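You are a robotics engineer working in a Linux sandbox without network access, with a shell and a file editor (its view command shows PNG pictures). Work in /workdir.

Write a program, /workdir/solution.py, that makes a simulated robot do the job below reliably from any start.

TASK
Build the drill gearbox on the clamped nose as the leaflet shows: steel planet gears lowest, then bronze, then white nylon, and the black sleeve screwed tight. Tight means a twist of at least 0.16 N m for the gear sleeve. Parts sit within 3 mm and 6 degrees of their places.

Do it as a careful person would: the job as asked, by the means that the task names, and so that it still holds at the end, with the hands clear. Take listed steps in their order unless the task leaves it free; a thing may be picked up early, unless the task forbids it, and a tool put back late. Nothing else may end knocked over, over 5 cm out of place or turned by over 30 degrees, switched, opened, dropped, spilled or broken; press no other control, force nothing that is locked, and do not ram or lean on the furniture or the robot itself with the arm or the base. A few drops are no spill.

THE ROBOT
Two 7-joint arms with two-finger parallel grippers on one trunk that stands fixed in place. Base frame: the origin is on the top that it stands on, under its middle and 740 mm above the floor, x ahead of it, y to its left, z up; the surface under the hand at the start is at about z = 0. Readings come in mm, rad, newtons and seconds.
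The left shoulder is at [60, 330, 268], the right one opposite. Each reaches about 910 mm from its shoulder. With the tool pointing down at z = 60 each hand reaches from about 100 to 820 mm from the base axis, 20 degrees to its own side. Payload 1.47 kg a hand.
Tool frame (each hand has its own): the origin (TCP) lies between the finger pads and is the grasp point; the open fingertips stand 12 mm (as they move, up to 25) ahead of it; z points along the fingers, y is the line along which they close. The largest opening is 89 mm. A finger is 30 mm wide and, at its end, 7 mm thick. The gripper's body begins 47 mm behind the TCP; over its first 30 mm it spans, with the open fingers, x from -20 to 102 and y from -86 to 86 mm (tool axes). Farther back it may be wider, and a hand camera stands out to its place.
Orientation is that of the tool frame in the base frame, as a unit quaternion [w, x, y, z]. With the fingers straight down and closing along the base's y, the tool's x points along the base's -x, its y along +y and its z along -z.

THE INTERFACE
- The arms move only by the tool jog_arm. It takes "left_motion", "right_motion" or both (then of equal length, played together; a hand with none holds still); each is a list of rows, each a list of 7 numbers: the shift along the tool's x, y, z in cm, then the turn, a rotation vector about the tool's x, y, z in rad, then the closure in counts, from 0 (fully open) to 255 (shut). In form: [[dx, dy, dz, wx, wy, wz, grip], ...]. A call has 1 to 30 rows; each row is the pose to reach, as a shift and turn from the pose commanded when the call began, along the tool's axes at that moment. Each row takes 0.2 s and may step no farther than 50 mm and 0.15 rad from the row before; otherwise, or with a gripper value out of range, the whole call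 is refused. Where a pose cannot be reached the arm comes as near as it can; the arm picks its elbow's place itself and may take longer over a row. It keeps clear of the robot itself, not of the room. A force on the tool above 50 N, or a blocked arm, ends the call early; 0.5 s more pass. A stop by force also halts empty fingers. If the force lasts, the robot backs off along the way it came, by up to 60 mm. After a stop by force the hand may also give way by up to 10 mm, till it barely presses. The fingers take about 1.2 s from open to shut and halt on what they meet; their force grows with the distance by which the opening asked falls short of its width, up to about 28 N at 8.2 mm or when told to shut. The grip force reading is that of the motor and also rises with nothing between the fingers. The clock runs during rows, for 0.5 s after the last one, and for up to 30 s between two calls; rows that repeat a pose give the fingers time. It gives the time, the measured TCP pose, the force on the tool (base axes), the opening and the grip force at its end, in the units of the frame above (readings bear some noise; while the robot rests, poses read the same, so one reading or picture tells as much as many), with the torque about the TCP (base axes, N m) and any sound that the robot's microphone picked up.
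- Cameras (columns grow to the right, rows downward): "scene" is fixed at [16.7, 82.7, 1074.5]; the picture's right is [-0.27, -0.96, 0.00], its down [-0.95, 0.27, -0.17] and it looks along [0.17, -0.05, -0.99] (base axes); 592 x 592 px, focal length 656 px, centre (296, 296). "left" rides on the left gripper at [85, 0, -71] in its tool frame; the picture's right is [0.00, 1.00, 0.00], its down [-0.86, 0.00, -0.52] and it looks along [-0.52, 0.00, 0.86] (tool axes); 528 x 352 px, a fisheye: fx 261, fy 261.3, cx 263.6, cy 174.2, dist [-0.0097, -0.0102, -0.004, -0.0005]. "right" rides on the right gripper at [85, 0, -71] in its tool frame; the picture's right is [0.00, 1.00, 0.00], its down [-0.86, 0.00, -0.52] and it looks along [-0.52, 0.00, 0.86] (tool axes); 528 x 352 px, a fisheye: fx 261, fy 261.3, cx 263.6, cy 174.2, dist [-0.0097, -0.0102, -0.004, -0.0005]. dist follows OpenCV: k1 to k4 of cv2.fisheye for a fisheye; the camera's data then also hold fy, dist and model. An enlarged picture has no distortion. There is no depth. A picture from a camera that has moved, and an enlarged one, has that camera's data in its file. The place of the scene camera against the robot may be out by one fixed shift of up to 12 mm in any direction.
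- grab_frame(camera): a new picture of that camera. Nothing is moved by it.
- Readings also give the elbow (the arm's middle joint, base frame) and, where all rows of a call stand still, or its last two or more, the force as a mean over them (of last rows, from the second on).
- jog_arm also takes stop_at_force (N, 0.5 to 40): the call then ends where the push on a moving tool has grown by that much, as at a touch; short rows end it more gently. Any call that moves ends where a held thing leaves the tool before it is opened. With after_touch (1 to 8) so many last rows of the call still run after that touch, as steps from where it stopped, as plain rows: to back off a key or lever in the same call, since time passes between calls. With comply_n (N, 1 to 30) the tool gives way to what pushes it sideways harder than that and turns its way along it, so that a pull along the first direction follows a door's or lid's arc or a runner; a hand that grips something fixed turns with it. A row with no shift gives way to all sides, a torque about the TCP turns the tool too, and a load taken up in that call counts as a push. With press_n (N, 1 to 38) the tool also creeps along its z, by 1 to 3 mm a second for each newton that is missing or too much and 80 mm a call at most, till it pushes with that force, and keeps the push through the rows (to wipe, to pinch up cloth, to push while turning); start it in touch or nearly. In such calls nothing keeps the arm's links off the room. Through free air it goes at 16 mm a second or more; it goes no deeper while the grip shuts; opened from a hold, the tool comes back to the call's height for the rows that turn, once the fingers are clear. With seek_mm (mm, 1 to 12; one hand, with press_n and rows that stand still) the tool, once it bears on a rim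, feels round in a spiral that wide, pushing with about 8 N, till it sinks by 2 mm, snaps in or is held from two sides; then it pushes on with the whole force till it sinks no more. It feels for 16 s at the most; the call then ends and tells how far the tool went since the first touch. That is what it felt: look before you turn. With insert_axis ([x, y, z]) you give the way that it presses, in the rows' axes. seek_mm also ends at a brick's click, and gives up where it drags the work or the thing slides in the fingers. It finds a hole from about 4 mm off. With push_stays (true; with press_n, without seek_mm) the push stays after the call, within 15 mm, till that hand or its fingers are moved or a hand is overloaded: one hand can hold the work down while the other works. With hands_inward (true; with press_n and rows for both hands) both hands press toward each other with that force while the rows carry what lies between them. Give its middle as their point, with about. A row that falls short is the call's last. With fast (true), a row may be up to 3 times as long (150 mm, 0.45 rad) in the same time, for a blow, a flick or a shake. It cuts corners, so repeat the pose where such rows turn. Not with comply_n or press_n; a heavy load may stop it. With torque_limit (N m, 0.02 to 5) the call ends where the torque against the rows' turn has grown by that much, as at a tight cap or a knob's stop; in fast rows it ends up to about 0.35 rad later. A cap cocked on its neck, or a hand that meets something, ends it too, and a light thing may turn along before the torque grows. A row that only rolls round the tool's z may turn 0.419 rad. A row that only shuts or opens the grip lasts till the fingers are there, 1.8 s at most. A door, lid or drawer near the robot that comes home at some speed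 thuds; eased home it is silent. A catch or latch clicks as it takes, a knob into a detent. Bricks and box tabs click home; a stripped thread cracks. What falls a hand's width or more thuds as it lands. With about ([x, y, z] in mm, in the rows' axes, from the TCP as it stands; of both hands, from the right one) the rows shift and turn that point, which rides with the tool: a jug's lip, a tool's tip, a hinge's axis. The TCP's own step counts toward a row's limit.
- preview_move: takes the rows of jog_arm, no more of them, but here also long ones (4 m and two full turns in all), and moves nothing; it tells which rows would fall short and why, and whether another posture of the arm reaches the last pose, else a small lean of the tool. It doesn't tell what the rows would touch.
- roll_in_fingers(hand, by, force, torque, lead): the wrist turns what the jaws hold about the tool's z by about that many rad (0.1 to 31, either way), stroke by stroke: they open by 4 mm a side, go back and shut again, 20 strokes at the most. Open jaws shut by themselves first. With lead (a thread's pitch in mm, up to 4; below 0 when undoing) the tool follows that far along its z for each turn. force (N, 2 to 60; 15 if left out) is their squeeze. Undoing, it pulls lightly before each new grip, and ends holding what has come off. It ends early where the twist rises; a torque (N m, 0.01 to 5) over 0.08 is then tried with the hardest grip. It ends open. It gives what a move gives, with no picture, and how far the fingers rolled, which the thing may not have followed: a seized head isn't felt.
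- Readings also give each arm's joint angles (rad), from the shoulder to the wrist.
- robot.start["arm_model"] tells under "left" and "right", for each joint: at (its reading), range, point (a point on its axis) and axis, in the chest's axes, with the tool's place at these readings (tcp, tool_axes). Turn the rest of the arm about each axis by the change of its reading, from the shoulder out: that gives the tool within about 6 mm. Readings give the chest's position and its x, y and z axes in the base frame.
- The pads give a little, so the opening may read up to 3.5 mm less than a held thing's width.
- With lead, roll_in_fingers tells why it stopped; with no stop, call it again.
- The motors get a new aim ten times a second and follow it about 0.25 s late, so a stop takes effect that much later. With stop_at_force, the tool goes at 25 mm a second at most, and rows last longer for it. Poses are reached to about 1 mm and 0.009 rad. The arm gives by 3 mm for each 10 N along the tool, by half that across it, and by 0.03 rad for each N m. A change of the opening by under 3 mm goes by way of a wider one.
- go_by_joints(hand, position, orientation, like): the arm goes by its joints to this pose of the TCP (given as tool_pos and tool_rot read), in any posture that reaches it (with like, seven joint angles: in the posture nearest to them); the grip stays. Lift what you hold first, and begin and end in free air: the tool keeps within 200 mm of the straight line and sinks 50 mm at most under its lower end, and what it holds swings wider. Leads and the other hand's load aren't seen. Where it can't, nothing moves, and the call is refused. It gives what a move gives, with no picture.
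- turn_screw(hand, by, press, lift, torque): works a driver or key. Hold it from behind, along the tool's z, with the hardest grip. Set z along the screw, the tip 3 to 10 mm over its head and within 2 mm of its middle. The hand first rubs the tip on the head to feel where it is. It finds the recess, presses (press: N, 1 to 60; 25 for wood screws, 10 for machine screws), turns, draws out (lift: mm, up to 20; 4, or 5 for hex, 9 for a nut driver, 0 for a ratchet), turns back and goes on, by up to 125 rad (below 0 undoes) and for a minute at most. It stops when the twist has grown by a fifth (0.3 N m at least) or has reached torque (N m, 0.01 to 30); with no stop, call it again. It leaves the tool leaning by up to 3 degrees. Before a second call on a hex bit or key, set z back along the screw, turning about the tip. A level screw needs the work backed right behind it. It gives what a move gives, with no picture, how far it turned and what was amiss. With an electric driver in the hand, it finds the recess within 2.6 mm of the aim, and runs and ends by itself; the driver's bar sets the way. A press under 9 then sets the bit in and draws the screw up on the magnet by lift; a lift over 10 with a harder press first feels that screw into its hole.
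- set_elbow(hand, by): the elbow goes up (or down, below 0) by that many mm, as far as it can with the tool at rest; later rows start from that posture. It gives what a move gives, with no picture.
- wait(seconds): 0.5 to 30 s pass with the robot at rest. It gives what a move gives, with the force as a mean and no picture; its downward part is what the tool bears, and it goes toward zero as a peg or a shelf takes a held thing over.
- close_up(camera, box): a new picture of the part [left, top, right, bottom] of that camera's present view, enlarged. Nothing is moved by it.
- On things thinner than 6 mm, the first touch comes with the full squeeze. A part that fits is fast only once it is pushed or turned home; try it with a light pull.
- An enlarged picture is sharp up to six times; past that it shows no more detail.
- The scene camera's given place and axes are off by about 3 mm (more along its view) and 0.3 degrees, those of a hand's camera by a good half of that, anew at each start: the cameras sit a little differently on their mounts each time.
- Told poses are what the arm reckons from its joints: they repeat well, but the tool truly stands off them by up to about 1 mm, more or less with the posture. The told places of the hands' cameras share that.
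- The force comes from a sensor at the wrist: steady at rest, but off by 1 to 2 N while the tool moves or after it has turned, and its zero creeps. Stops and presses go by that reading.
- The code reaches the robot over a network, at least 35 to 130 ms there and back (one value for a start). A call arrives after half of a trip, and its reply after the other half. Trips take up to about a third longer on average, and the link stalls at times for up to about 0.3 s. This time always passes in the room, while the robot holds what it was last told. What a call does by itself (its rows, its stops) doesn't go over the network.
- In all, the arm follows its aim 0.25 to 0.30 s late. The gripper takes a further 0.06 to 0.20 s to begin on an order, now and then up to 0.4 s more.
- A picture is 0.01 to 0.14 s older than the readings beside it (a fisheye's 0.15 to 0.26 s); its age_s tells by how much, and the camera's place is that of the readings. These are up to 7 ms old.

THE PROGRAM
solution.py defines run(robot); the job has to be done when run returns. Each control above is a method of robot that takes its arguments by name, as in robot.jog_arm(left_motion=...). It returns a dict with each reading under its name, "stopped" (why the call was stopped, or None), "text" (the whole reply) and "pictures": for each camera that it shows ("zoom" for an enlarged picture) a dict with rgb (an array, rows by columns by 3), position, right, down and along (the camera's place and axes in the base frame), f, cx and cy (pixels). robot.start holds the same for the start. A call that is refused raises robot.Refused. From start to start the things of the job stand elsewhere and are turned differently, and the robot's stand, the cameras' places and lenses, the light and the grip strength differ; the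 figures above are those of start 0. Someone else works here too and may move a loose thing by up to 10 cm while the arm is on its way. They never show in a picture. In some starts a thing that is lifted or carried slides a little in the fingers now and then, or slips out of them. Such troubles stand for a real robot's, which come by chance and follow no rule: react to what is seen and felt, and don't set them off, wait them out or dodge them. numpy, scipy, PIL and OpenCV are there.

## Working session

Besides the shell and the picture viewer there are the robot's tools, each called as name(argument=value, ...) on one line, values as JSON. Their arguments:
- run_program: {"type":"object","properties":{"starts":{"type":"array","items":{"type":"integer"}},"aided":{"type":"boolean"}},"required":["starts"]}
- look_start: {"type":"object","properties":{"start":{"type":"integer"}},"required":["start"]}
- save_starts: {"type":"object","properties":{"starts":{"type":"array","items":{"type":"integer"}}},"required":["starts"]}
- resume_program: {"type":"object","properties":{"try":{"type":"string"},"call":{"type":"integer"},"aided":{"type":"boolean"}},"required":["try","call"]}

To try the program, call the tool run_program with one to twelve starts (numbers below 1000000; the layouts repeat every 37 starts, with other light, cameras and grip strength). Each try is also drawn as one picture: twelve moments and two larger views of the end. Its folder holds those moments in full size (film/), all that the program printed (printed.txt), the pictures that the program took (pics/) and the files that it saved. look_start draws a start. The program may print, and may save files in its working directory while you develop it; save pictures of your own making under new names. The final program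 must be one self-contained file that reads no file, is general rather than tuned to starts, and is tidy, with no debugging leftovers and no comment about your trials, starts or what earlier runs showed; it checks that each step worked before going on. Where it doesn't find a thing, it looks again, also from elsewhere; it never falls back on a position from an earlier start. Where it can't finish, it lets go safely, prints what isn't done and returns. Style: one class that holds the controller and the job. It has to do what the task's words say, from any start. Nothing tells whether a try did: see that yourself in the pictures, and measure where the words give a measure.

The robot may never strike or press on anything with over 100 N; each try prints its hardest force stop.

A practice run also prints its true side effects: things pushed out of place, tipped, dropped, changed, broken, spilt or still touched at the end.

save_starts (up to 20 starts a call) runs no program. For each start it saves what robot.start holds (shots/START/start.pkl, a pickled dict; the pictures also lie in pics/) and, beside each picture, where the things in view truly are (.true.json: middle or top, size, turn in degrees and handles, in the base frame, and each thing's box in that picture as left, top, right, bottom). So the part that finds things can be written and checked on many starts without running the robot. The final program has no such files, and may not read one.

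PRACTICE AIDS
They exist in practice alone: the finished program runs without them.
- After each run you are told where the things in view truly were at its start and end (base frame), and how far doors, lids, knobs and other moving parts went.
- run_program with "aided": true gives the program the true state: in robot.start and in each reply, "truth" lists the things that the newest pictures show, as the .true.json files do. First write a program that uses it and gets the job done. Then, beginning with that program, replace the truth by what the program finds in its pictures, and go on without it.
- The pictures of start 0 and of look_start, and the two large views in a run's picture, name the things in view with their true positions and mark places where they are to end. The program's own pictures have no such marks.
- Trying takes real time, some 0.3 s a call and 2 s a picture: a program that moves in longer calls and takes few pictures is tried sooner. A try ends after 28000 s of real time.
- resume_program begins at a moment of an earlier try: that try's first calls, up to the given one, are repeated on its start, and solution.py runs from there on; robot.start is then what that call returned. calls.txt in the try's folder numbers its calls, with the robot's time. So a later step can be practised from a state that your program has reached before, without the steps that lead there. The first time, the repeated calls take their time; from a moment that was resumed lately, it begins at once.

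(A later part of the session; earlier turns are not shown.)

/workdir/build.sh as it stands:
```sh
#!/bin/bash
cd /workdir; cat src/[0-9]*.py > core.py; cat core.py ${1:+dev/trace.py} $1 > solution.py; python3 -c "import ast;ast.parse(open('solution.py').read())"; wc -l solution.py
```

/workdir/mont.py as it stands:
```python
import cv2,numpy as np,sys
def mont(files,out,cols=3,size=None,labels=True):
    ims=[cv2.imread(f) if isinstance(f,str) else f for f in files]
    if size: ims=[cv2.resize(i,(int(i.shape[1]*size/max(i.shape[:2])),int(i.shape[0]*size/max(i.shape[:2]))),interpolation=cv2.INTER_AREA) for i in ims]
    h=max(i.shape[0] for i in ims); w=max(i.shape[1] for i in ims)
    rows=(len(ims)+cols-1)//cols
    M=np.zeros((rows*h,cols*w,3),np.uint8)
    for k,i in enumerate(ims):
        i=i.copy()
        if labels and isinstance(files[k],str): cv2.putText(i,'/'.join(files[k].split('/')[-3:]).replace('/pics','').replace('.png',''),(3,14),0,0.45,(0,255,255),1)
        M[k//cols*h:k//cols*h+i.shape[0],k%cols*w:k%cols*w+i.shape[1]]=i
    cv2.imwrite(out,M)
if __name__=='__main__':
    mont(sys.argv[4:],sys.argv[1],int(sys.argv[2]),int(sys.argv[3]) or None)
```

```bash
cd /workdir && cat src/7_planner.py
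```

```text
    # ------------------------------------------------------------ planning

    def placement(self, hand, shape, in_hand, targets):
        """The best way to set a part, held so, onto one of some targets; None if there is none.

        The tool's pose in it is that with the part right home; it is let go by release above that.
        """
        upright = inverse(in_hand)
        hinge = unit(upright[:3, 1] * [1, 1, 0])
        opened = gripper(round(shape.width + LET_GO))
        choices = []
        for target, tilt in ((target, tilt) for target in targets for tilt in target.tilts):
            tools = spin(Z, compass(24)) @ spin(hinge, tilt) @ upright
            parts = tools[0] @ in_hand
            tools[:, :3, 3] += target.place - Z * lowest(parts, shape.skin)
            if tilt_of(tools[0]) < np.pi - MOST_LEAN:
                continue
            joints, reached = solve(self.arms[hand], tools)
            costs = 0.8 * (np.pi - tilt_of(tools[0])) + 0.3 * abs(tilt) + self.effort(hand, joints) + target.cost
            costs += 0.25 * (tools[:, :2, 0] @ unit(target.place - self.nose.pose[:3, 3] * [1, 1, 0] - Z * target.place[2])[:2] + 1) * target.on_pin
            choices += [(costs[k], tools[k], joints[k], target) for k in np.flatnonzero(reached)]
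        best = None
        for cost, tool, joints, target in sorted(choices, key=lambda choice: choice[0]):
            if best and cost >= best.cost:
                break
            releases = np.array(target.releases, float)
            raised = frame(np.outer(releases, Z)) @ tool
            gaps = np.minimum(self.clearance(hand, raised, opened.skin, target.skip), lowest(raised, opened.corners))
            totals = cost + target.haste * (releases - releases[0]) + 0.15 * np.maximum(2.5 - gaps, 0) + 100 * (gaps < 0.6)
            k = totals.argmin()
            above = frame(np.outer([0.5, 1], Z) * target.hover) @ tool
            if (totals[k] < (best.cost if best else 100) and self.clearance(hand, above, opened.coarse).min() > 2
                    and solve(self.arms[hand], above, joints)[1].all() and self.arm_fits(hand, joints[None])[0]):
                best = SimpleNamespace(cost=totals[k], tool=tool, release=releases[k], target=target)
        return best

    def plan(self, thing, targets, skip=()):
        """The best grasp of a thing with which it can be set onto one of the targets, or None."""
        shape, axis = thing.shape, thing.pose[:3, 2]
        level = unit(np.cross(Z, axis) if abs(axis[2]) < 0.997 else np.cross(axis, X))
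        base = thing.pose.copy()
        base[:3, :2] = np.column_stack([np.cross(level, axis), level])
        lean, side = (grid.ravel() for grid in np.meshgrid(wrap(compass(24)), [0, -6, 6, -8.5, 8.5, -11.5, 11.5]))
        pad = np.outer(side, X) + Z * (fingertip(shape.width) - shape.bite)
        holds = frame(Z * shape.hold) @ spin(Y, lean) @ spin(X, np.pi) @ frame(-pad)
        tools = (base @ spin(Z, compass(24))[:, None] @ holds).reshape(-1, 4, 4)
        hold = np.arange(len(tools)) % len(holds)
        closed = gripper(round(shape.width))
        slant, skew, floor = np.pi - tilt_of(tools), np.abs(tools[:, 2, 1]), lowest(tools, closed.corners)
        costs = 0.6 * slant + 2 * skew + (0.004 * side ** 2 / shape.width * 14)[hold] + 0.15 * np.maximum(2.5 - floor, 0)
        order = np.flatnonzero((slant < MOST_LEAN) & (skew < 0.55) & (floor > 0.9))
        placements, choices = {}, []
        for hand in HANDS:
            joints, reached = solve(self.arms[hand], tools[order])
            totals = costs[order] + self.effort(hand, joints) + 0.8 * np.maximum(np.abs(lean[hold[order]]) - targets[0].slack, 0)
            choices += [(totals[k], hand, order[k], joints[k]) for k in np.flatnonzero(reached)]
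        best = None
        for bound, hand, k, joints in sorted(choices, key=lambda choice: choice[0]):
            if best and bound >= best.cost - 0.25:
                break
            key = hand, hold[k]
            if placements.get(key, True) is None or any(self.tried(thing, tools[k], hand)):
                continue
            grasp = self.try_grasp(hand, thing, tools[k], joints, skip)
            if grasp is None:
                continue
            if key not in placements:
                placements[key] = self.placement(hand, shape, inverse(holds[hold[k]]), targets)
            if placements[key]:
                grasp.cost += costs[k] + self.effort(hand, joints[None])[0] + placements[key].cost
                best = grasp if best is None or grasp.cost < best.cost else best
        return best

    def tried(self, thing, tool, hand):
        """For each grasp of a thing that failed: whether this one is much the same."""
        return [hand == used and length(turn_of(inverse(failed) @ tool)) < 0.2 for used, failed in thing.failures]

    def try_grasp(self, hand, thing, tool, joints, skip):
        """A grasp at this tool pose with the best opening and its cost, or None if something is in the way."""
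        shape = thing.shape
        if self.clearance(hand, tool, gripper(round(shape.width + 5)).coarse, [thing, *skip])[0] < 0.8:
            return None
        back = 30 + fingertip(shape.width) - apply(inverse(tool) @ thing.pose, shape.skin)[:, 2].min()
        way = tool @ frame(np.outer([0, 0.15, 0.3, 0.5, 0.75, 1], -Z * back))
        closed = gripper(round(shape.width))
        squeezed = self.clearance(hand, tool, closed.skin, [thing, *skip])[0]
        carried = apply(inverse(tool) @ thing.pose, shape.skin)
        best = None
        for gap, cost in ((4.5, 0), (2.5, 0.35)):
            opened = gripper(round(shape.width + 2 * gap))
            room = min(self.clearance(hand, way[:2], opened.skin, [thing, *skip]).min(), squeezed + 1.5,
                       self.clearance(hand, way[2:], opened.coarse, [thing, *skip]).min())
            cost += 0.12 * max(6 - room, 0) + 0.4 * max(2 - room, 0)
            if room > 0.8 and (best is None or cost < best.cost):
                best = SimpleNamespace(cost=cost, hand=hand, tool=tool, standoff=way[-1], opening=shape.width + 2 * gap)
        if best is None or distance(gripper(round(best.opening)), np.eye(4), carried).min() < 0.5:
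            return None
        lifted = frame(Z * LIFT) @ way[:4]
        eye = apply(way[-1], CAMERA[:3, 3])
        unseen = np.any([hidden(*other, apply(thing.pose, shape.skin[::5]), eye, 0) for other in self.blockers(tool[:3, 3], [thing, *skip])] or [[0]], 0)
        best.cost += 2 * max(unseen.mean() - 0.25, 0)
        fits = (self.clearance(hand, lifted, carried, [thing, *skip]).min() > -1 and unseen.mean() < 0.7
                and self.clearance(hand, lifted, closed.coarse, [thing, *skip]).min() > 0.5
                and solve(self.arms[hand], way[-1], joints)[1][0] and self.arm_fits(hand, joints[None])[0])
        return best if fits else None

    # ------------------------------------------------------------ picking

    def holds(self, hand, shape):
        return -4 < self.opening(hand) - shape.width < 2.5

    def refit(self, hand, thing, reach):
        """Looks closely at a loose thing and corrects its pose. Tells whether it is there."""
        shape = thing.shape
        middle = apply(thing.pose, shape.middle)
        view = self.picture(hand, middle, shape.size + reach)
        blockers = self.blockers(middle, [thing])
        pose, support = locate(view, shape, [thing.pose], spread(reach, 1), [4, 4, 3, 0.08, 0.08, 0.3], blockers)
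        resting = self.rest(view, shape, pose)
        if abs((resting - pose)[2, 3]) < 3:
            level = tilt_of(pose) < 0.05
            resting = moved(resting, [0, 0, 0], leaning(pose, frame()) * level, apply(resting, shape.middle))
            if outer_look(shape, pose) is GEAR_ON_EDGE:
                pose = resting
            else:
                doubt = [4, 4, 0.1, 0.004, 0.004, 0.3] if level else [4, 4, 0.4, 0.05, 0.05, 0.3]
                pose, support = refine([view], shape, resting, doubt, (0.8, 0.5, 0.3), blockers)
        LOG('refit', thing.kind, P6(thing.pose), '->', P6(pose), '%.2f' % support)
        if support < SEEN:
            return False
        thing.pose = pose
        if thing.kind == "gear":
            self.note_shade(view, thing, pose)
        return True

    def inspect(self, grasp, thing):
        """Corrects the poses of a thing and of the loose ones that a grasp comes near. Tells whether it is there."""
        if not self.refit(grasp.hand, thing, 9):
            return False
        fingers = apply(grasp.tool, gripper(round(grasp.opening)).coarse)
        for other in self.things:
            if other is not thing and other.kind in COUNTS and other.base is None and distance(other.shape, other.pose, fingers).min() < 5:
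                self.refit(grasp.hand, other, 4)
        return True

    def approach(self, thing, targets):
        """Takes a hand to a thing and looks at it. Returns a grasp from there that serves a target, or None."""
        grasp = self.plan(thing, targets)
        for _ in range(4):
            if grasp is None:
                return None
            try:
                self.travel(grasp.hand, grasp.standoff, grasp.opening)
            except Setback:
                thing.failures.append((grasp.hand, grasp.tool))
                raise
            if not self.inspect(grasp, thing):
                self.forget(thing)
                raise Setback(f"the {thing.kind} isn't where it was")
            looked, grasp = grasp, self.plan(thing, targets)
            if grasp and grasp.hand == looked.hand and alike(looked.standoff, grasp.standoff, 25, 0.3):
                return grasp
        raise Setback(f"the {thing.kind} looks different each time")

    def pick(self, thing, grasp):
        """Grips a thing and lifts it clear."""
        hand, shape = grasp.hand, thing.shape
        self.order[hand] = closure(grasp.opening)
        above = grasp.tool @ frame(-Z * (length((grasp.standoff - grasp.tool)[:3, 3]) - 24))
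        self.move(hand, above, rest=1)
        blocked = self.move(hand, grasp.tool, step=5, rest=1, stop_at_force=6)
        if not blocked or length((grasp.tool - self.tool(hand))[:3, 3]) < 1.5:
            self.grip(hand, -1)
        if self.order[hand] < 255 or not self.holds(hand, shape):
            thing.failures.append((hand, grasp.tool))
            self.grip(hand, grasp.opening)
            self.move(hand, grasp.standoff)
            raise Setback(f"the fingers didn't close on the {thing.kind}")
        thing.in_hand = inverse(self.tool(hand)) @ thing.pose
        thing.in_hand[1, 3] -= apply(thing.in_hand, Z * shape.hold)[1]
        self.forget(thing)
        self.load[hand] = thing
        lifted = moved(self.tool(hand), Z * LIFT)
        away = moved(grasp.standoff, Z * LIFT)
        self.follow(hand, between(self.tool(hand), lifted, 6) + between(lifted, away, 15))
        self.check_load(hand)

    def forget(self, thing):
        self.traces.append(thing.pose[:3, 3])
        self.things = [other for other in self.things if other is not thing]

    def check_load(self, hand):
        if not self.holds(hand, self.load[hand].shape):
            raise Setback(f"the {self.load[hand].kind} slipped out")

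    def measure_load(self, hand, view):
        """Corrects where the held thing sits in the fingers from a view. Returns by how far it was out."""
        thing = self.load[hand]
        shape, axes = thing.shape, view.tool[:3, :3]
        expected = view.tool @ thing.in_hand
        pivot = apply(expected, Z * shape.hold)
        near = spread(3, 0.6, axes[:, 0], axes[:, 1])
        pose, support = locate(view, shape, [expected], near, [2, 2, 0.3, 0.03, 0.06, 0.3], basis=axes)
        if support < 0.65:
            wide = np.array([across * axes[:, 1] + down * axes[:, 2] for across in (-1, 0, 1) for down in np.arange(-14, 14.1, 0.7)])
            guesses = [moved(expected, [0, 0, 0], axes[:, 1] * swing, pivot) for swing in (0, -0.1, 0.1, -0.2, 0.2, -0.35, 0.35, -0.5, 0.5)]
            slid, better = locate(view, shape, guesses, wide, [3, 1, 5, 0.05, 0.3, 0.3], basis=axes)
            if better > support:
                pose, support = slid, better
        if support < SEEN:
            raise Setback(f"the {thing.kind} can't be made out in the fingers")
        thing.in_hand = inverse(view.tool) @ pose
        LOG('held', thing.kind, P6(thing.in_hand), '%.2f' % support)
        return pose

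    # ------------------------------------------------------------ setting down

    def aim(self, hand, target):
        """Measures the held part and its seat in one picture. Returns the tool's pose with the part home."""
        thing = self.load[hand]
        shape = thing.shape
        held = self.tool(hand) @ thing.in_hand
        points = np.vstack([apply(held, shape.skin), target.landmarks])
        middle = (points.min(0) + points.max(0)) / 2
        view = self.picture(hand, middle, length(points - middle).max() * 0.9 + 4)
        held = self.measure_load(hand, view)
        place = self.sight(view, target, [(shape, held)])
        return moved(view.tool, place - held[:3, 3], leaning(held, frame()), held[:3, 3])

    def sight(self, view, target, blockers):
        """Where a seat is, as one view has it."""
        base = target.base
        blockers = blockers + self.blockers(target.place, [base, self.clamp])
        pose, support = locate(view, base.shape, [base.pose], spread(3, 0.7), [1.5, 1.5, 0.1, 0.003, 0.003, 0.3], blockers)
        LOG('sight', base.kind, P6(pose), '%.2f' % support)
        if support > SEEN:
            pose = moved(pose, Z * (base.pose - pose)[2, 3], leaning(pose, frame()))
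            if base.shape.folds:
                turns = pose @ spin(Z, compass(3))
                pose = turns[(turns[:, :3, 0] @ base.pose[:3, 0]).argmax()]
            self.carry_along(base, pose)
        return apply(base.pose, target.local)

    def carry_along(self, base, pose):
        """Takes a seated part to a new pose, and the gears on its pins with it."""
        for thing in self.things:
            if thing.base is base and thing.kind == "gear":
                thing.pose = pose @ inverse(base.pose) @ thing.pose
        base.pose = pose

    def insert(self, hand, targets):
        """Lowers the held part onto a seat till it is in far enough. Returns that target."""
        thing = self.load[hand]
        shape = thing.shape
        way = self.placement(hand, shape, thing.in_hand, targets)
        if way is None:
            raise Setback(f"the {thing.kind} can't be seated as it is held")
        target = way.target
        self.travel(hand, moved(way.tool, Z * target.hover))
        for across, along in MISSES:
            self.check_load(hand)
            home = self.aim(hand, target)
            home = moved(home, across * home[:3, 1] + along * unit(np.cross(home[:3, 1], Z)))
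            poised = moved(home, Z * (shape.entry + 2.5))
            self.move(hand, poised, step=10, rest=1)
            self.move(hand, moved(home, Z * way.release), step=1.5 if shape.entry < 12 else 3, rest=1, stop_at_force=12)
            self.check_load(hand)
            height = (self.tool(hand) - home)[2, 3]
            LOG('insert', thing.kind, 'release', way.release, 'height %.2f' % height, P6(thing.in_hand))
            if height < max(shape.enough, way.release + 1):
                return target
            self.move(hand, moved(home, Z * target.hover), step=10, rest=3)
        raise Setback(f"the {thing.kind} doesn't go in")

    def let_go(self, hand):
        """Opens the fingers a little and takes them up and away."""
        thing, self.load[hand] = self.load[hand], None
        thing.pose = self.tool(hand) @ thing.in_hand
        self.things.append(thing)
        self.grip(hand, thing.shape.width + LET_GO)
        self.move(hand, moved(self.tool(hand), Z * (25 + apply(thing.pose, thing.shape.skin)[:, 2].max()
                                                    - apply(thing.pose, Z * thing.shape.hold)[2])), step=12, rest=3)
        return thing

    def seats(self, kind, base):
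        """The free seats for a kind of part on a seated one."""
        shape = SHAPES[kind]
        places = [Z * SEAT_LEVELS[kind]]
        if kind == "gear":
            top = base.shape.solids[2].top
            taken = [thing.pose[:3, 3] for thing in self.things if thing.base is base]
            places = [pin + Z * top for pin in PINS if all(length(apply(base.pose, pin + Z * top) - at) > 10 for at in taken)]
        elif kind == "carrier":
            places = [Z * base.shape.solids[2].top]
        rim = apply(base.pose, base.shape.skin[base.shape.skin[:, 2] > base.shape.skin[:, 2].max() - 13])
        lowest_release = {"gear": 2.5, "carrier": 1, "spindle": 2, "washer": 2, "sleeve": 2}.get(kind, -2)
        skip = [thing for thing in self.things if thing.kind == "motor" and kind == "sleeve"]
        return [SimpleNamespace(base=base, local=place, place=apply(base.pose, place), tilts=[0], cost=0, slack=0, skip=skip,
                                on_pin=kind == "gear", landmarks=rim, hover=shape.entry + HOVER[kind],
                                releases=np.linspace(lowest_release, max(shape.enough - 0.5, lowest_release), 8), haste=0.5 / shape.enough)
                for place in places]
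```

```bash
cd /workdir && cat src/8_survey.py
```

```text
    # ------------------------------------------------------------ surveying the bench

    def sweep(self, wanted, closely, bearing=None):
        """Pictures of the wanted cells of the bench: wide ones from above, or close and slanting ones."""
        radius, slant, least = (95, 0.5, 6) if closely else (190, 0, 40)
        wanted, views = wanted.copy(), []
        for spot in cover(wanted, 0.76 * radius, least):
            if (wanted & (length(BENCH - spot) < 0.76 * radius)).sum() >= least:
                view = self.look(spot + Z * 6, radius, 400 + 60 * slant, slant, bearing=bearing)
                if view:
                    views.append(view)
                    near = wanted & (length(BENCH - spot) < 0.8 * radius)
                    wanted[near] = ~self.shows(view, BENCH[near] + Z * 6, self.things)
        return views

    def open_bench(self):
        """The cells of the bench on which a part may lie."""
        cells = (np.abs(BENCH[..., 0] - 220) < 290) & (np.abs(BENCH[..., 1]) < 576)
        cells[cells] = self.room("left", BENCH[cells] + Z * 5, self.things) > -6
        return cells

    def chart(self, views):
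        """Maps of the bench from views: where it was seen, its colour against the mat's, and where it has sharp edges."""
        cells = BENCH + Z * 6
        offset, colour = np.full(cells.shape[:2], np.inf), np.zeros(cells.shape, np.float32)
        busy = np.zeros(cells.shape[:2], bool)
        for view in views:
            seen = self.shows(view, cells, [thing for thing in self.things if thing.kind != "block"])
            pixels = project(view, cells[seen])
            scale = scale_at(view, cells[seen].mean(0))
            rgb = pick_pixels(cv2.GaussianBlur(view.rgb, (0, 0), 1.5 * scale), pixels)
            mat = rgb[rgb.argmax(1) == 1, 1]
            busy[seen] |= busy_at(view, cells[seen])
            nearer = length(cells[seen] - view.eye) < offset[seen]
            colour[seen] = np.where(nearer[:, None], rgb / (np.median(mat) if len(mat) else 110), colour[seen])
            offset[seen] = np.minimum(offset[seen], length(cells[seen] - view.eye))
        return offset < np.inf, colour, busy

    def add(self, kind, pose):
        thing = SimpleNamespace(kind=kind, shape=SHAPES[kind], pose=pose, base=None, failures=[], shades=[], moves=0)
        self.things.append(thing)
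        if kind in COUNTS:
            self.sides = [min(self.sides[0], pose[1, 3] - 190), max(self.sides[1], pose[1, 3] + 190)]
        return thing

    def find_furniture(self, views):
        """Finds the mat, the leaflets and the tray by their colours. Returns the pose of the wooden block's middle."""
        seen, colour, _ = self.chart(views)
        red, green, blue = np.moveaxis(colour, -1, 0)
        self.mat = pad(hull_of_largest(pad(seen & (green > 1.04 * red) & (green > 1.04 * blue), -1)), -3)

        def votes(mask):
            return np.float32(seen * (2 * mask - 1))

        card = ndimage.binary_closing(colour.min(-1) > 1.35, iterations=4)
        for score, pose in rectangles(votes(card), (0, 32), (-212, 212), (24, 0, 24), 0.6):
            if score > 0.35:
                self.add("leaflet", pose @ spin(Y, 0.61))
        for score, pose in rectangles(votes(red > 1.5 * green), (-88, 88), (-52, 52), (12, 12, 12), np.pi / 2)[:1]:
            if score > 0.42:
                self.add("tray", pose)
                self.mat &= (BENCH[..., 1] - pose[1, 3]) * (BENCH[self.mat, 1].mean() - pose[1, 3]) > 0
        wood = (red > 1.12 * green) & (red < 1.6 * green) & (green > 1.22 * blue) & self.mat
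        return rectangles(votes(wood), (-109, 109), (-69, 69), (12, 12, 12), np.pi / 2)[0][1]

    def unexplained(self, views):
        """The cells of the mat where views show something that isn't known."""
        return ndimage.binary_opening(self.chart(views)[2], np.ones((3, 3))) & self.mat & self.open_bench()

    def patches(self, view):
        """The patches of a view that show something unknown, each as points in line with its pixels."""
        middle = along_rays(view, view.eye + np.append((np.array(view.rgb.shape[:2]) / 2 - view.centre) / view.f, 1) @ view.axes, 20)
        grid = middle + spread(1.7 * len(view.rgb) / 2 / scale_at(view, middle), 2)
        grid = grid.reshape(round(len(grid) ** 0.5), -1, 3)
        busy = busy_at(view, grid)
        busy[busy] = self.shows(view, grid[busy], self.things, 2.5)
        busy = ndimage.binary_fill_holes(pad(pad(ndimage.binary_opening(busy, np.ones((2, 2))), 11), -10))
        busy = ndimage.binary_opening(busy, np.ones((4, 4)))
        labels, count = ndimage.label(busy)
        return [grid[labels == k + 1] for k in range(count)]

    def rest(self, view, shape, pose):
        """A pose moved along the line of sight till the shape rests on the bench or on something low."""
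        points, middle = apply(pose, shape.skin), apply(pose, shape.middle)
        bottom = points[:, 2].min()
        levels = np.arange(27, -0.1, -0.5)
        shifts = along_rays(view, middle, middle[2] - bottom + levels) - middle
        feet = points[points[:, 2] < bottom + 1.5].mean(0) * [1, 1, 0] + Z * bottom + shifts
        borne = levels == 0
        for other, place in self.blockers(middle):
            if other.low and other is not shape:
                borne |= distance(other, place, feet) < 0.25
        return moved(pose, shifts[borne.argmax()])

    def sightings(self, view, kinds, ways=1):
        """Things of these kinds that a view may show: for each the share of its edges seen, kind, pose and view."""
        found = []
        for patch, kind in product(self.patches(view), kinds):
            shape, blockers = SHAPES[kind], self.blockers(patch.mean(0))
            if len(patch) < shape.size ** 2 / 8:
                continue
            for poses in rests(kind)[:ways]:
                look = outer_look(shape, poses[0])
                places = along_rays(view, patch, apply(poses[0], shape.middle)[2]) * [1, 1, 0]
                middle = places.mean(0)
                scores = np.array([scan(view, look, frame(middle) @ pose, places - middle, 1) for pose in poses])
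                for _ in range(4 if kind == "gear" else 2):
                    which, where = np.unravel_index(scores.argmax(), scores.shape)
                    if scores[which, where] < 0.42:
                        break
                    scores[:, length(places - places[where]) < shape.size] = 0
                    guess = self.rest(view, shape, frame(places[where]) @ poses[which])
                    pose, support = locate(view, shape, [guess], spread(1.5, 0.7), [3, 3, 3, 0.06, 0.06, 0.3], blockers)
                    found.append((support, kind, pose, view))
        return found

    def missing(self):
        return [kind for kind, count in COUNTS.items() if sum(thing.kind == kind for thing in self.things) < count]

    def recognise(self, views, ways, least):
        """Adds the missing parts that views show with more than a least share of their edges, the surest first."""
        found = [sighting for view in views if self.missing() for sighting in self.sightings(view, self.missing(), ways)]
        for support, kind, pose, view in sorted(found, key=lambda sighting: -sighting[0] - SHAPES[sighting[1]].size / 150):
            shape = SHAPES[kind]
            pose = self.rest(view, shape, pose)
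            points = apply(pose, shape.skin)
            twin = any(other is shape and length(apply(pose - place, shape.middle)) < 11 for other, place in self.blockers(pose[:3, 3]))
            if (support > least and kind in self.missing() and not twin and (self.room("left", points) < -2).mean() < 0.08
                    and self.shows(view, points, self.things, 0).mean() > 0.45):
                self.add(kind, pose).support = support, least, view.n

    def note_shade(self, view, gear, pose):
        """Notes how yellow and how light a gear's flank is against the mat. Faces may glare; steel flanks mirror the mat."""
        pixels = view.rgb[::4, ::4].reshape(-1, 3)
        mat = pixels[pixels[:, 1] > 1.04 * pixels[:, [0, 2]].max(1)]
        outward = np.tile(on_circle(1, compass(90)), (3, 1))
        points = apply(pose, 7.2 * outward + np.outer(np.repeat([2.5, 4, 5.5], 90), Z))
        facing = outward @ pose[:3, :3].T @ unit(view.eye - pose[:3, 3])
        seen = (facing > 0.7 * facing.max()) & self.shows(view, points, [thing for thing in self.things if thing is not gear], 0.5)
        if seen.sum() > 20 and facing.max() > 0.25 and len(mat) > len(pixels) / 10:
            red, green, blue = np.median(pick_pixels(view.rgb, project(view, points[seen])), 0) / np.median(mat, 0) + 0.01
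            gear.shades.append([0.35 - blue / red, np.log(red) + 3 * np.log(red / green) + 0.1, facing.max() ** 2])

    def loose(self, kind, metal=None):
        """The loose things of a kind; of gears, those that match a metal when all are dealt out to the steps left."""
        things = [thing for thing in self.things if thing.kind == kind and thing.base is None]
        if metal is None or not things:
            return things
        metals = [wanted for _, wanted in self.steps if wanted]
        shades = [np.array([[0, 0, 1e-3], *gear.shades]) for gear in things]
        yellow, light = np.transpose([np.average(shade[:, :2], 0, shade[:, 2]) for shade in shades])
        costs = {"steel": np.clip(light, -1.5, 1), "nylon": -np.clip(light, -1.5, 1), "bronze": -12 * yellow}
        gears, places = linear_sum_assignment(np.transpose([costs[wanted] for wanted in metals]))
        return [things[gear] for gear, place in zip(gears, places) if metals[place] == metal]

    def find_nose(self, views):
        """Finds the nose, and the clamp round it. Tells whether it did."""
        support, _, pose, view = max((sighting for view in views for sighting in self.sightings(view, ["nose"])),
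                                     key=lambda sighting: sighting[0], default=(0, None, None, None))
        if support < 0.6:
            return False
        self.nose = self.add("nose", frame(self.rest(view, SHAPES["nose"], pose)[:3, 3] * [1, 1, 0]))
        turned = self.nose.pose @ spin(Z, compass(72) / 2)
        self.clamp = self.add("clamp", best_match(view, SHAPES["clamp"], turned, spread(2, 1), 1)[0])
        self.clamp.pose[:3, 3] = self.nose.pose[:3, 3]
        return True

    def examine(self, views, least=0.75, block=None):
        """Looks closely at what wide views leave unexplained, and adds the missing parts that are there."""
        self.bearing = None if block is not None else (self.bearing or 0) + 2.4
        views = self.sweep(self.unexplained(views), True, self.bearing)
        if block is not None:
            doubt, reaches = [4, 4, 0.1, 0.001, 0.001, 0.05], (7, 4, 2.5, 2.5)
            fits = [refine(views, SHAPES["block"], block @ spin(Z, turn) @ frame(Y * 40), doubt, reaches) for turn in (0, np.pi)]
            self.add("block", max(fits, key=lambda fit: fit[1])[0])
        self.recognise(views, 1, 0.85)
        self.recognise(views, 4, least)
        for view, gear in product(views, self.loose("gear")):
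            if in_picture(view, project(view, gear.pose[:3, 3]), 30):
                pose, support = locate(view, gear.shape, [gear.pose], spread(4, 1), [3, 3, 1, 0.02, 0.02, 0.3], self.blockers(gear.pose[:3, 3], [gear]))
                if support > 0.55:
                    self.note_shade(view, gear, pose)

    def survey(self):
        """Finds the furniture, the nose and the parts, and brings both arms' cameras to agree."""
        for hand in sorted(HANDS, key=lambda hand: self.way_to(hand, parking(self.arms[hand]), 0) is None):
            self.park(hand)
        views = self.sweep(self.open_bench(), False)
        block = self.find_furniture(views)
        if not self.find_nose(views):
            views += self.sweep(self.open_bench(), False, 0)
            if not self.find_nose(views):
                raise Setback("the nose isn't to be seen")
        self.floor, self.sides = ABOVE_PARTS, [self.nose.pose[1, 3] - 330, self.nose.pose[1, 3] + 330]
        shifts = {hand: self.calibrate(hand) for hand in sorted(HANDS, key=lambda hand: hand not in self.working)}
        common = np.mean(list(shifts.values()), 0)
        self.nose.pose, self.clamp.pose = moved(self.nose.pose, common), moved(self.clamp.pose, common)
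        for hand in HANDS:
            self.offset[hand] = shifts[hand] - common
            self.commanded[hand] = moved(self.commanded[hand], -self.offset[hand])
        self.examine(views, block=block)
        if self.missing():
            self.examine(views + self.sweep(self.open_bench() & self.mat & ~self.chart(views)[0], False))
        self.floor = 0

    def search(self, kind):
        """Looks for missing parts of a kind: about the places where things last were, then all over the mat."""
        near = np.any([length(BENCH - place * [1, 1, 0]) < 135 for place in self.traces[-3:]] or [~self.mat], 0)
        for cells, least in ((near, 0.75), (self.mat, 0.72), (near, 0.6)):
            if kind in self.missing():
                self.floor = ABOVE_PARTS
                self.examine(self.sweep(cells & self.mat & self.open_bench(), False), least)
                self.floor = 0
```

```bash
cd /workdir && cat src/9_job.py dev/trace.py dev/full.py dev/off.py dev/sub.py
```

```text
    def spots(self, thing, tilts):
        """For each arm, the freest place on the mat to set a thing down, at one of some tilts."""
        taken = ~self.mat
        for level in (5, 30):
            taken |= self.room("left", BENCH + Z * level, [thing]) < 1
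        free = np.minimum(ndimage.distance_transform_edt(~taken) * CELL, 100)
        free -= np.maximum(np.abs(BENCH[..., 1] - np.mean(self.sides)) + 150 - np.ptp(self.sides) / 2, 0)
        free -= 0.05 * length(BENCH - self.nose.pose[:3, 3]) + np.maximum(60 - length(BENCH - thing.pose[:3, 3]), 0)
        targets = []
        for arm in self.arms.values():
            merit = free - 0.3 * np.maximum(np.abs(length(BENCH - arm.points[0] * [1, 1, 0]) - 330) - 70, 0)
            targets.append(SimpleNamespace(place=BENCH.reshape(-1, 3)[merit.argmax()], tilts=sorted({*tilts, *np.negative(tilts)}),
                                           cost=(100 - merit.max()) / 100, slack=max(tilts), skip=[thing], on_pin=False,
                                           hover=30, releases=[0, 2, 4, 7], haste=0.1))
        return targets

    def put_down(self, hand, targets):
        """Sets the held thing down on the mat. Where it is left to tip over, it has to be found again."""
        thing = self.load[hand]
        way = self.placement(hand, thing.shape, thing.in_hand, targets)
        if way is None:
            raise Setback(f"there is no place to set the {thing.kind} down")
        self.travel(hand, moved(way.tool, Z * way.target.hover))
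        self.check_load(hand)
        self.move(hand, moved(way.tool, Z * (way.release or -2)), step=3, rest=1, stop_at_force=4)
        self.let_go(hand)
        thing.failures, thing.moves = [], thing.moves + 1
        if min(abs(tilt_of(thing.pose) - tilt_of(poses[0])) for poses in rests(thing.kind)) > 0.15:
            self.forget(thing)

    def set_aside(self, thing):
        """Moves a thing to a free place, nearer to upright if that can be done. Tells whether it could be gripped."""
        for tilts in (TIPS_UPRIGHT.get(thing.kind, (0,)), (tilt_of(thing.pose),)):
            targets = self.spots(thing, tilts)
            grasp = self.approach(thing, targets)
            if grasp:
                self.pick(thing, grasp)
                self.put_down(grasp.hand, targets)
                return True
        return False

    def make_way(self, thing):
        """Moves a thing that can't be gripped for its seat, or else the nearest loose thing that can be moved."""
        points = apply(thing.pose, thing.shape.skin)
        gaps = [(distance(other.shape, other.pose, points).min(), other) for other in self.things
                if other is not thing and other.kind in COUNTS and other.base is None and other.kind != "washer"]
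        near = [other for gap, other in sorted(gaps, key=lambda pair: pair[0] - pair[1].shape.size) if gap < 60]
        if not any(self.set_aside(other) for other in [thing, *near]):
            if not thing.failures:
                raise Setback(f"the {thing.kind} can't be reached")
            thing.failures = []

    # ------------------------------------------------------------ the job

    def seated(self, hand, thing, target):
        """Looks whether a part that was let go sits in its seat, and notes where it is."""
        seat = frame(apply(target.base.pose, target.local))
        shape = WASHER_HOLE if thing.kind == "washer" else thing.shape
        view = self.picture(hand, apply(seat, thing.shape.middle), thing.shape.size + 12)
        blockers = self.blockers(seat[:3, 3], [thing, self.clamp])
        if thing.kind == "sleeve":
            seat = moved(seat, Z * THREAD)
        pose, support = locate(view, shape, [seat], spread(4, 0.7), [3, 3, 0.1, 0.02, 0.02, 0.3], blockers)
        LOG('VERIFY', thing.kind, P6(pose), 'seat', P6(seat), 'off %.2f' % length(apply(pose - seat, shape.middle)), '%.2f' % support)
        if support > SEEN and length(apply(pose - seat, shape.middle)) < 1.6 and tilt_of(pose) < 0.07:
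            thing.pose, thing.base = moved(pose, Z * (seat - pose)[2, 3], leaning(pose, frame())), target.base
            return True
        higher = frame(np.outer(np.arange(0, shape.entry + 6, 2), Z)) @ seat
        pose, _ = best_match(view, outer_look(shape, seat), higher, spread(3, 1), 0.7, [*blockers, (view.hand, view.tool)])
        thing.pose, support = locate(view, shape, [pose], spread(12, 1), [3, 3, 3, 0.15, 0.15, 0.3], blockers)
        LOG('NOT SEATED', P6(thing.pose), '%.2f' % support)
        if support < SEEN:
            self.forget(thing)
        return False

    def base_for(self, kind):
        """The seated part that the next one goes onto."""
        stack = [self.nose, *(thing for thing in self.things if thing.base is not None)]
        under = {"gear": ("spindle", "carrier"), "carrier": ("spindle", "carrier"), "washer": ("ring",), "motor": ("ring",)}
        return [thing for thing in stack if thing.kind in under.get(kind, ("nose",))][-1]

    def fit(self, kind, metal):
        """One try at seating a part. Tells whether it sits."""
        if kind in self.missing():
            self.search(kind)
        seats = self.seats(kind, self.base_for(kind))
        things = sorted(self.loose(kind, metal), key=lambda thing: tilt_of(thing.pose).round(1) + len(thing.failures) - thing.pose[2, 3] / 10)
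        if not things:
            raise Setback(f"no {kind} is to be found")
        for thing in things:
            grasp = self.approach(thing, seats)
            if not any(thing is other for other in self.loose(kind, metal)):
                return False
            if grasp:
                self.pick(thing, grasp)
                target = self.insert(grasp.hand, seats)
                self.let_go(grasp.hand)
                return self.seated(grasp.hand, thing, target)
        self.make_way(things[0])
        return False

    def recover(self):
        """Frees the hands after a setback: what is still held goes down on the mat, what fell has to be found."""
        self.floor = 0
        for hand, thing in self.load.items():
            if thing and self.holds(hand, thing.shape):
                self.put_down(hand, self.spots(thing, (0, tilt_of(thing.pose))))
            elif thing:
                self.load[hand] = None
                self.traces.append((self.traces[-1] + self.tool(hand)[:3, 3]) / 2)
                self.traces.append(self.tool(hand)[:3, 3])

    def persist(self, action, *arguments):
        """Repeats an action till it tells that it is done."""
        for _ in range(10):
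            try:
                self.recover()
                if action(*arguments):
                    return
            except Setback as setback:
                print(f"Trying again: {setback}.")
                LOG('SETBACK', setback)
        raise Setback("too many tries failed")

    def tighten(self):
        """One try at screwing the sleeve down. Tells whether it is tight."""
        sleeve, motor = (next(thing for thing in self.things if thing.kind == kind) for kind in ("sleeve", "motor"))
        shape = sleeve.shape
        level = sleeve.pose[2, 3] + shape.solids[1].top + fingertip(shape.width) - 7
        tools = frame([*sleeve.pose[:2, 3], level]) @ spin(Z, compass(24)) @ spin(X, np.pi)
        choices = []
        for hand in HANDS:
            joints, reached = solve(self.arms[hand], tools)
            costs = self.effort(hand, joints) + np.abs(joints[:, 6] + 0.8) + np.abs(joints[:, 3] - 2.2)
            choices += [(costs[k], hand, k) for k in np.flatnonzero(reached)]
        _, hand, k = min(choices)
        self.travel(hand, moved(tools[k], Z * 30), shape.width + 10)
        view = self.picture(hand, apply(sleeve.pose, shape.middle), shape.size + 6)
        pose, support = locate(view, shape, [sleeve.pose], spread(3, 0.7), [2, 2, 0.1, 0.01, 0.01, 0.3], [(motor.shape, motor.pose)])
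        goal = moved(tools[k], (pose - sleeve.pose)[:3, 3] * [1, 1, 0] * (support > SEEN))
        if self.move(hand, goal, step=5, stop_at_force=8):
            self.move(hand, moved(goal, Z * 30))
            raise Setback("the fingers don't pass over the sleeve")
        rolled, tight = 0, False
        while rolled < 45 and not tight:
            reply = self.call("roll_in_fingers", hand=hand, by=24, force=15, torque=TIGHT, lead=1.5)
            LOG(reply["text"][-600:])
            rolled += 24
            tight = "rose to the torque" in reply["text"]
        self.commanded[hand] = self.tool(hand)
        self.grip(hand, shape.width + 14)
        self.move(hand, moved(self.tool(hand), Z * 45), step=15, rest=3)
        view = self.picture(hand, apply(sleeve.pose, shape.middle), shape.size + 6)
        home = moved(sleeve.pose, Z * (self.seats("sleeve", self.nose)[0].place - sleeve.pose[:3, 3])[2])
        pose, support = locate(view, shape, [home], spread(3, 0.7), [0.3, 0.3, 4, 0.01, 0.01, 0.3], [(motor.shape, motor.pose)])
        LOG('TIGHT', tight, P6(pose), '%.2f' % support)
        return tight

    def build(self):
        """Does the job, or as much of it as can be done, and leaves the hands empty and clear."""
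        try:
            self.survey()
            while self.steps:
                self.persist(self.fit, *self.steps[0])
                self.steps.pop(0)
            self.persist(self.tighten)
            print("The gearbox is built and its sleeve is tight.")
        except Setback as setback:
            left = [" ".join(filter(None, step[::-1])) for step in self.steps] + ["tightening the sleeve"]
            print(f"Not done ({setback}): {', '.join(left)}.")
        self.recover()
        for hand in HANDS:
            self.park(hand)


def run(robot):
    GearboxBuilder(robot).build()

# ================= development tracing (not part of the final program)
import time as _time, pickle as _pickle
np.set_printoptions(precision=2, suppress=True, linewidth=200)
_log = None
def LOG(*a):
    global _log
    if _log is None: _log = open('log.txt', 'w')
    print(*a, file=_log); _log.flush()
def P6(T):
    if T is None: return 'None'
    return '[%.1f %.1f %.1f|tilt %.1f yaw %.0f]' % (*T[:3, 3], np.degrees(tilt_of(T)), np.degrees(np.arctan2(T[1, 0], T[0, 0])))
_call = GearboxBuilder.call
_T0 = _time.time(); _N = [0]; _spent = {}
def _traced(self, control, **k):
    t = _time.time(); r = _call(self, control, **k); _N[0] += 1; dt = _time.time() - t
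    _spent[control] = _spent.get(control, 0) + dt
    if 'truth' in r: self.truth = r['truth']
    if control in ('close_up', 'grab_frame'): return r
    h = k.get('hand') or ('left' if 'left_motion' in k else 'right')
    extra = [l for l in r['text'].split('\n') if not l.startswith(('left_', 'right_', 'clock', 'chest')) and 'joints allow' not in l]
    extra = [l.replace('the force on the tool changed by as much as was asked', 'TOUCH').replace('(right hand)', '').replace('(left hand)', '') for l in extra]
    rr = self.readings
    LOG('  #%d %s %s n%d %.1fs' % (_N[0], control[:4], h[0], len(k.get(h + '_motion', [])), dt), P6(self.tool(h) @ spin(X, np.pi)), 'F', rr[h + '_wrist_force'], 'Tz', rr[h + '_wrist_torque'][2], 'w', rr[h + '_gripper_width'], rr[h + '_finger_force'], 'q3 %.2f' % rr[h + '_joint angles'][2], extra or '')
    return r
GearboxBuilder.call = _traced
_picture = GearboxBuilder.picture
def _saved(self, hand, point, radius):
    v = _picture(self, hand, point, radius); v.n = _N[0]
    _pickle.dump(dict(eye=v.eye, axes=v.axes, f=v.f, centre=v.centre, tool=v.tool, width=self.opening(hand), hand=hand, links=v.links, point=point, truth=getattr(self, 'truth', None)), open('v%03d.pkl' % _N[0], 'wb'))
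    return v
GearboxBuilder.picture = _saved
KIND = {'output spindle': 'spindle', 'planet carrier': 'carrier', 'ring gear': 'ring', 'thrust washer': 'washer', 'drill motor': 'motor', 'gear sleeve': 'sleeve'}


def dump(b, name):
    _pickle.dump({k: v for k, v in b.__dict__.items() if k not in ('robot', 'readings', 'arms', 'truth')}, open(name + '.pkl', 'wb')); LOG('DUMP', name, _N[0])
_persist = GearboxBuilder.persist
def _persisting(self, action, *a):
    dump(self, 's%02d' % (16 - len(self.steps))); t = _time.time(); LOG('STEP', a)
    try: return _persist(self, action, *a)
    finally: LOG('took %.0f total %.0f clock %.0f' % (_time.time() - t, _time.time() - _T0, self.readings['clock']), {k: round(v) for k, v in _spent.items()})
GearboxBuilder.persist = _persisting
_examine = GearboxBuilder.examine
def _examining(self, *a, **k):
    before = list(self.things); _examine(self, *a, **k)
    for t in self.things:
        if not any(t is o for o in before): LOG('FOUND', t.kind, P6(t.pose), getattr(t, 'support', ''), np.array(t.shades).round(2).tolist())
    LOG('MISSING', self.missing(), 'total %.0f' % (_time.time() - _T0), 'mount', self.mount, 'offset', self.offset)
GearboxBuilder.examine = _examining
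_plan = GearboxBuilder.plan
def _planning(self, thing, targets, *a):
    t = _time.time(); g = _plan(self, thing, targets, *a)
    LOG('plan', thing.kind, P6(thing.pose), '%.1fs' % (_time.time() - t), g and (g.hand, 'cost %.2f' % g.cost, P6(g.tool @ spin(X, np.pi)), g.opening))
    return g
GearboxBuilder.plan = _planning
def restore(b, path):
    b.__dict__.update(_pickle.load(open(path, 'rb')))
    for t in b.things + [t for t in b.load.values() if t]: t.shape = SHAPES.get(t.kind, t.shape)
def resumed(robot, path):
    first = _pickle.load(open('/workdir/shots/%d/start.pkl' % (int(path.split('start')[1].split('/')[0]) % 37), 'rb'))
    now = robot.wait(seconds=0.5)
    robot.start = {**first, **{k: v for k, v in now.items() if k.startswith(('left_', 'right_', 'clock'))}}
    b = GearboxBuilder(robot); restore(b, '/workdir/runs/' + path + '.pkl'); b.survey = lambda: None
    return b
import sys,glob,pickle,json,time,os
sys.path.insert(0,'/workdir')
from core import *
import core
from mont import mont
np.set_printoptions(precision=2,suppress=True,linewidth=200)
def load(run):
    out={}
    pngs=sorted(glob.glob(f'/workdir/runs/{run}/pics/*zoom*.png'),key=lambda f:int(os.path.basename(f).split('_')[0]))
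    pk=sorted(glob.glob(f'/workdir/runs/{run}/v*.pkl'),key=lambda f:int(os.path.basename(f)[1:-4]))
    pngs=pngs[len(pngs)-len(pk):]
    for f,g in zip(pk,pngs):
        d=pickle.load(open(f,'rb'))
        v=SimpleNamespace(rgb=np.float32(cv2.imread(g)[...,::-1]),eye=d['eye'],axes=d['axes'],f=d['f'],centre=d['centre'],tool=d['tool'],hand=gripper(round(d['width'])),fields={},side=d['hand'],point=d['point'],truth=d.get('truth'),n=int(os.path.basename(f)[1:-4]),png=g,width=d['width'],links=d.get('links'))
        out[v.n]=v
    return out
def show(v,items,s=1.0,gamma=1.0,text=None,spacing=1.0):
    im=np.uint8(255*(v.rgb[...,::-1]/255)**gamma); im=cv2.resize(im,None,fx=s,fy=s,interpolation=cv2.INTER_CUBIC)
    for it in items:
        shape,pose=it[:2]; col=it[2] if len(it)>2 else (0,0,255)
        pts,_=outline(v,shape,pose,spacing,[(v.hand,v.tool)])
        for p in (project(v,pts)+.5)*s:
            if 0<=p[0]<im.shape[1] and 0<=p[1]<im.shape[0]: im[int(p[1]):int(p[1])+1+(s>1),int(p[0]):int(p[0])+1+(s>1)]=col
    cv2.putText(im,str(getattr(v,'n',''))+' '+(text or ''),(3,14),0,.5,(0,255,255),1)
    return im
def P6(T): return '[%.2f %.2f %.2f|tilt %.1f yaw %.1f]'%(*T[:3,3],np.degrees(tilt_of(T)),np.degrees(np.arctan2(T[1,0],T[0,0])))
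def LOG(*a): print(*a)
core.LOG=LOG; core.P6=P6
def builder(i):
    return GearboxBuilder(SimpleNamespace(start=pickle.load(open(f'/workdir/shots/{i%37}/start.pkl','rb'))))
def sub(f,a,b,n=1):
    f='/workdir/src/'+[x for x in __import__('os').listdir('/workdir/src') if x.startswith(str(f))][0] if isinstance(f,int) else f
    s=open(f).read(); assert a in s,(f,a); open(f,'w').write(s.replace(a,b,n))
def cut(f,a,b,new):
    f='/workdir/src/'+[x for x in __import__('os').listdir('/workdir/src') if x.startswith(str(f))][0] if isinstance(f,int) else f
    s=open(f).read(); i=s.index(a); j=s.index(b,i+1) if b else len(s); open(f,'w').write(s[:i]+new+s[j:])
```

```bash
cd /workdir && ./build.sh dev/full.py
```

```text
1637 solution.py
```

run_program(starts=[8])

```text
start 8: the program ran to its end; ended at 756 s after 328 calls; force stops 0; side effects: none; picture: runs/030_start8/film.png
truly, at the start (base frame, mm): output spindle middle [325.0, 43.0, 27.0], turned 86.0 degrees; steel planet gear middle [271.0, 48.0, 5.0], turned 109.0 degrees; steel planet gear middle [244.0, -88.0, 5.0], turned 57.0 degrees; steel planet gear middle [281.0, 93.0, 5.0], turned 117.0 degrees; planet carrier middle [339.0, -307.0, 11.0], turned -82.0 degrees; bronze planet gear middle [357.0, -22.0, 5.0], turned 54.0 degrees; bronze planet gear middle [71.0, 87.0, 5.0], turned 169.0 degrees; bronze planet gear middle [309.0, -34.0, 5.0], turned 121.0 degrees; planet carrier middle [404.0, 51.0, 11.0], turned 34.0 degrees; nylon planet gear middle [114.0, -71.0, 5.0], turned 25.0 degrees; nylon planet gear middle [320.0, 277.0, 5.0], turned -13.0 degrees; nylon planet gear middle [322.0, -115.0, 5.0], turned 41.0 degrees; ring gear middle [136.0, 100.0, 22.0], turned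 3.0 degrees; thrust washer middle [240.0, -174.0, 27.0], turned 88.0 degrees; drill motor middle [75.0, -158.0, 38.0], turned 11.0 degrees; gear sleeve middle [174.0, 174.0, 29.0], turned -93.0 degrees
truly, at the end (base frame, mm): output spindle middle [220.0, -20.0, 49.0], turned 65.0 degrees; steel planet gear middle [225.0, -8.0, 71.0], turned -15.0 degrees; steel planet gear middle [207.0, -21.0, 71.0], turned 107.0 degrees; steel planet gear middle [227.0, -31.0, 71.0], turned -157.0 degrees; planet carrier middle [219.0, -19.0, 78.0], turned -42.0 degrees; bronze planet gear middle [207.0, -23.0, 84.0], turned -71.0 degrees; bronze planet gear middle [230.0, -12.0, 84.0], turned 45.0 degrees; bronze planet gear middle [229.0, -28.0, 84.0], turned 129.0 degrees; planet carrier middle [220.0, -20.0, 91.0], turned 45.0 degrees; nylon planet gear middle [223.0, -33.0, 97.0], turned 38.0 degrees; nylon planet gear middle [207.0, -17.0, 97.0], turned -169.0 degrees; nylon planet gear middle [229.0, -11.0, 97.0], turned -43.0 degrees; ring gear middle [220.0, -20.0, 84.0], turned -1.0 degrees; thrust washer middle [219.0, -20.0, 104.0], turned 107.0 degrees; drill motor middle [219.0, -20.0, 132.0], turned 42.0 degrees; gear sleeve middle [220.0, -20.0, 83.0], turned -121.0 degrees
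Trying again: there is no free way for the hand.
The gearbox is built and its sleeve is tight.
```

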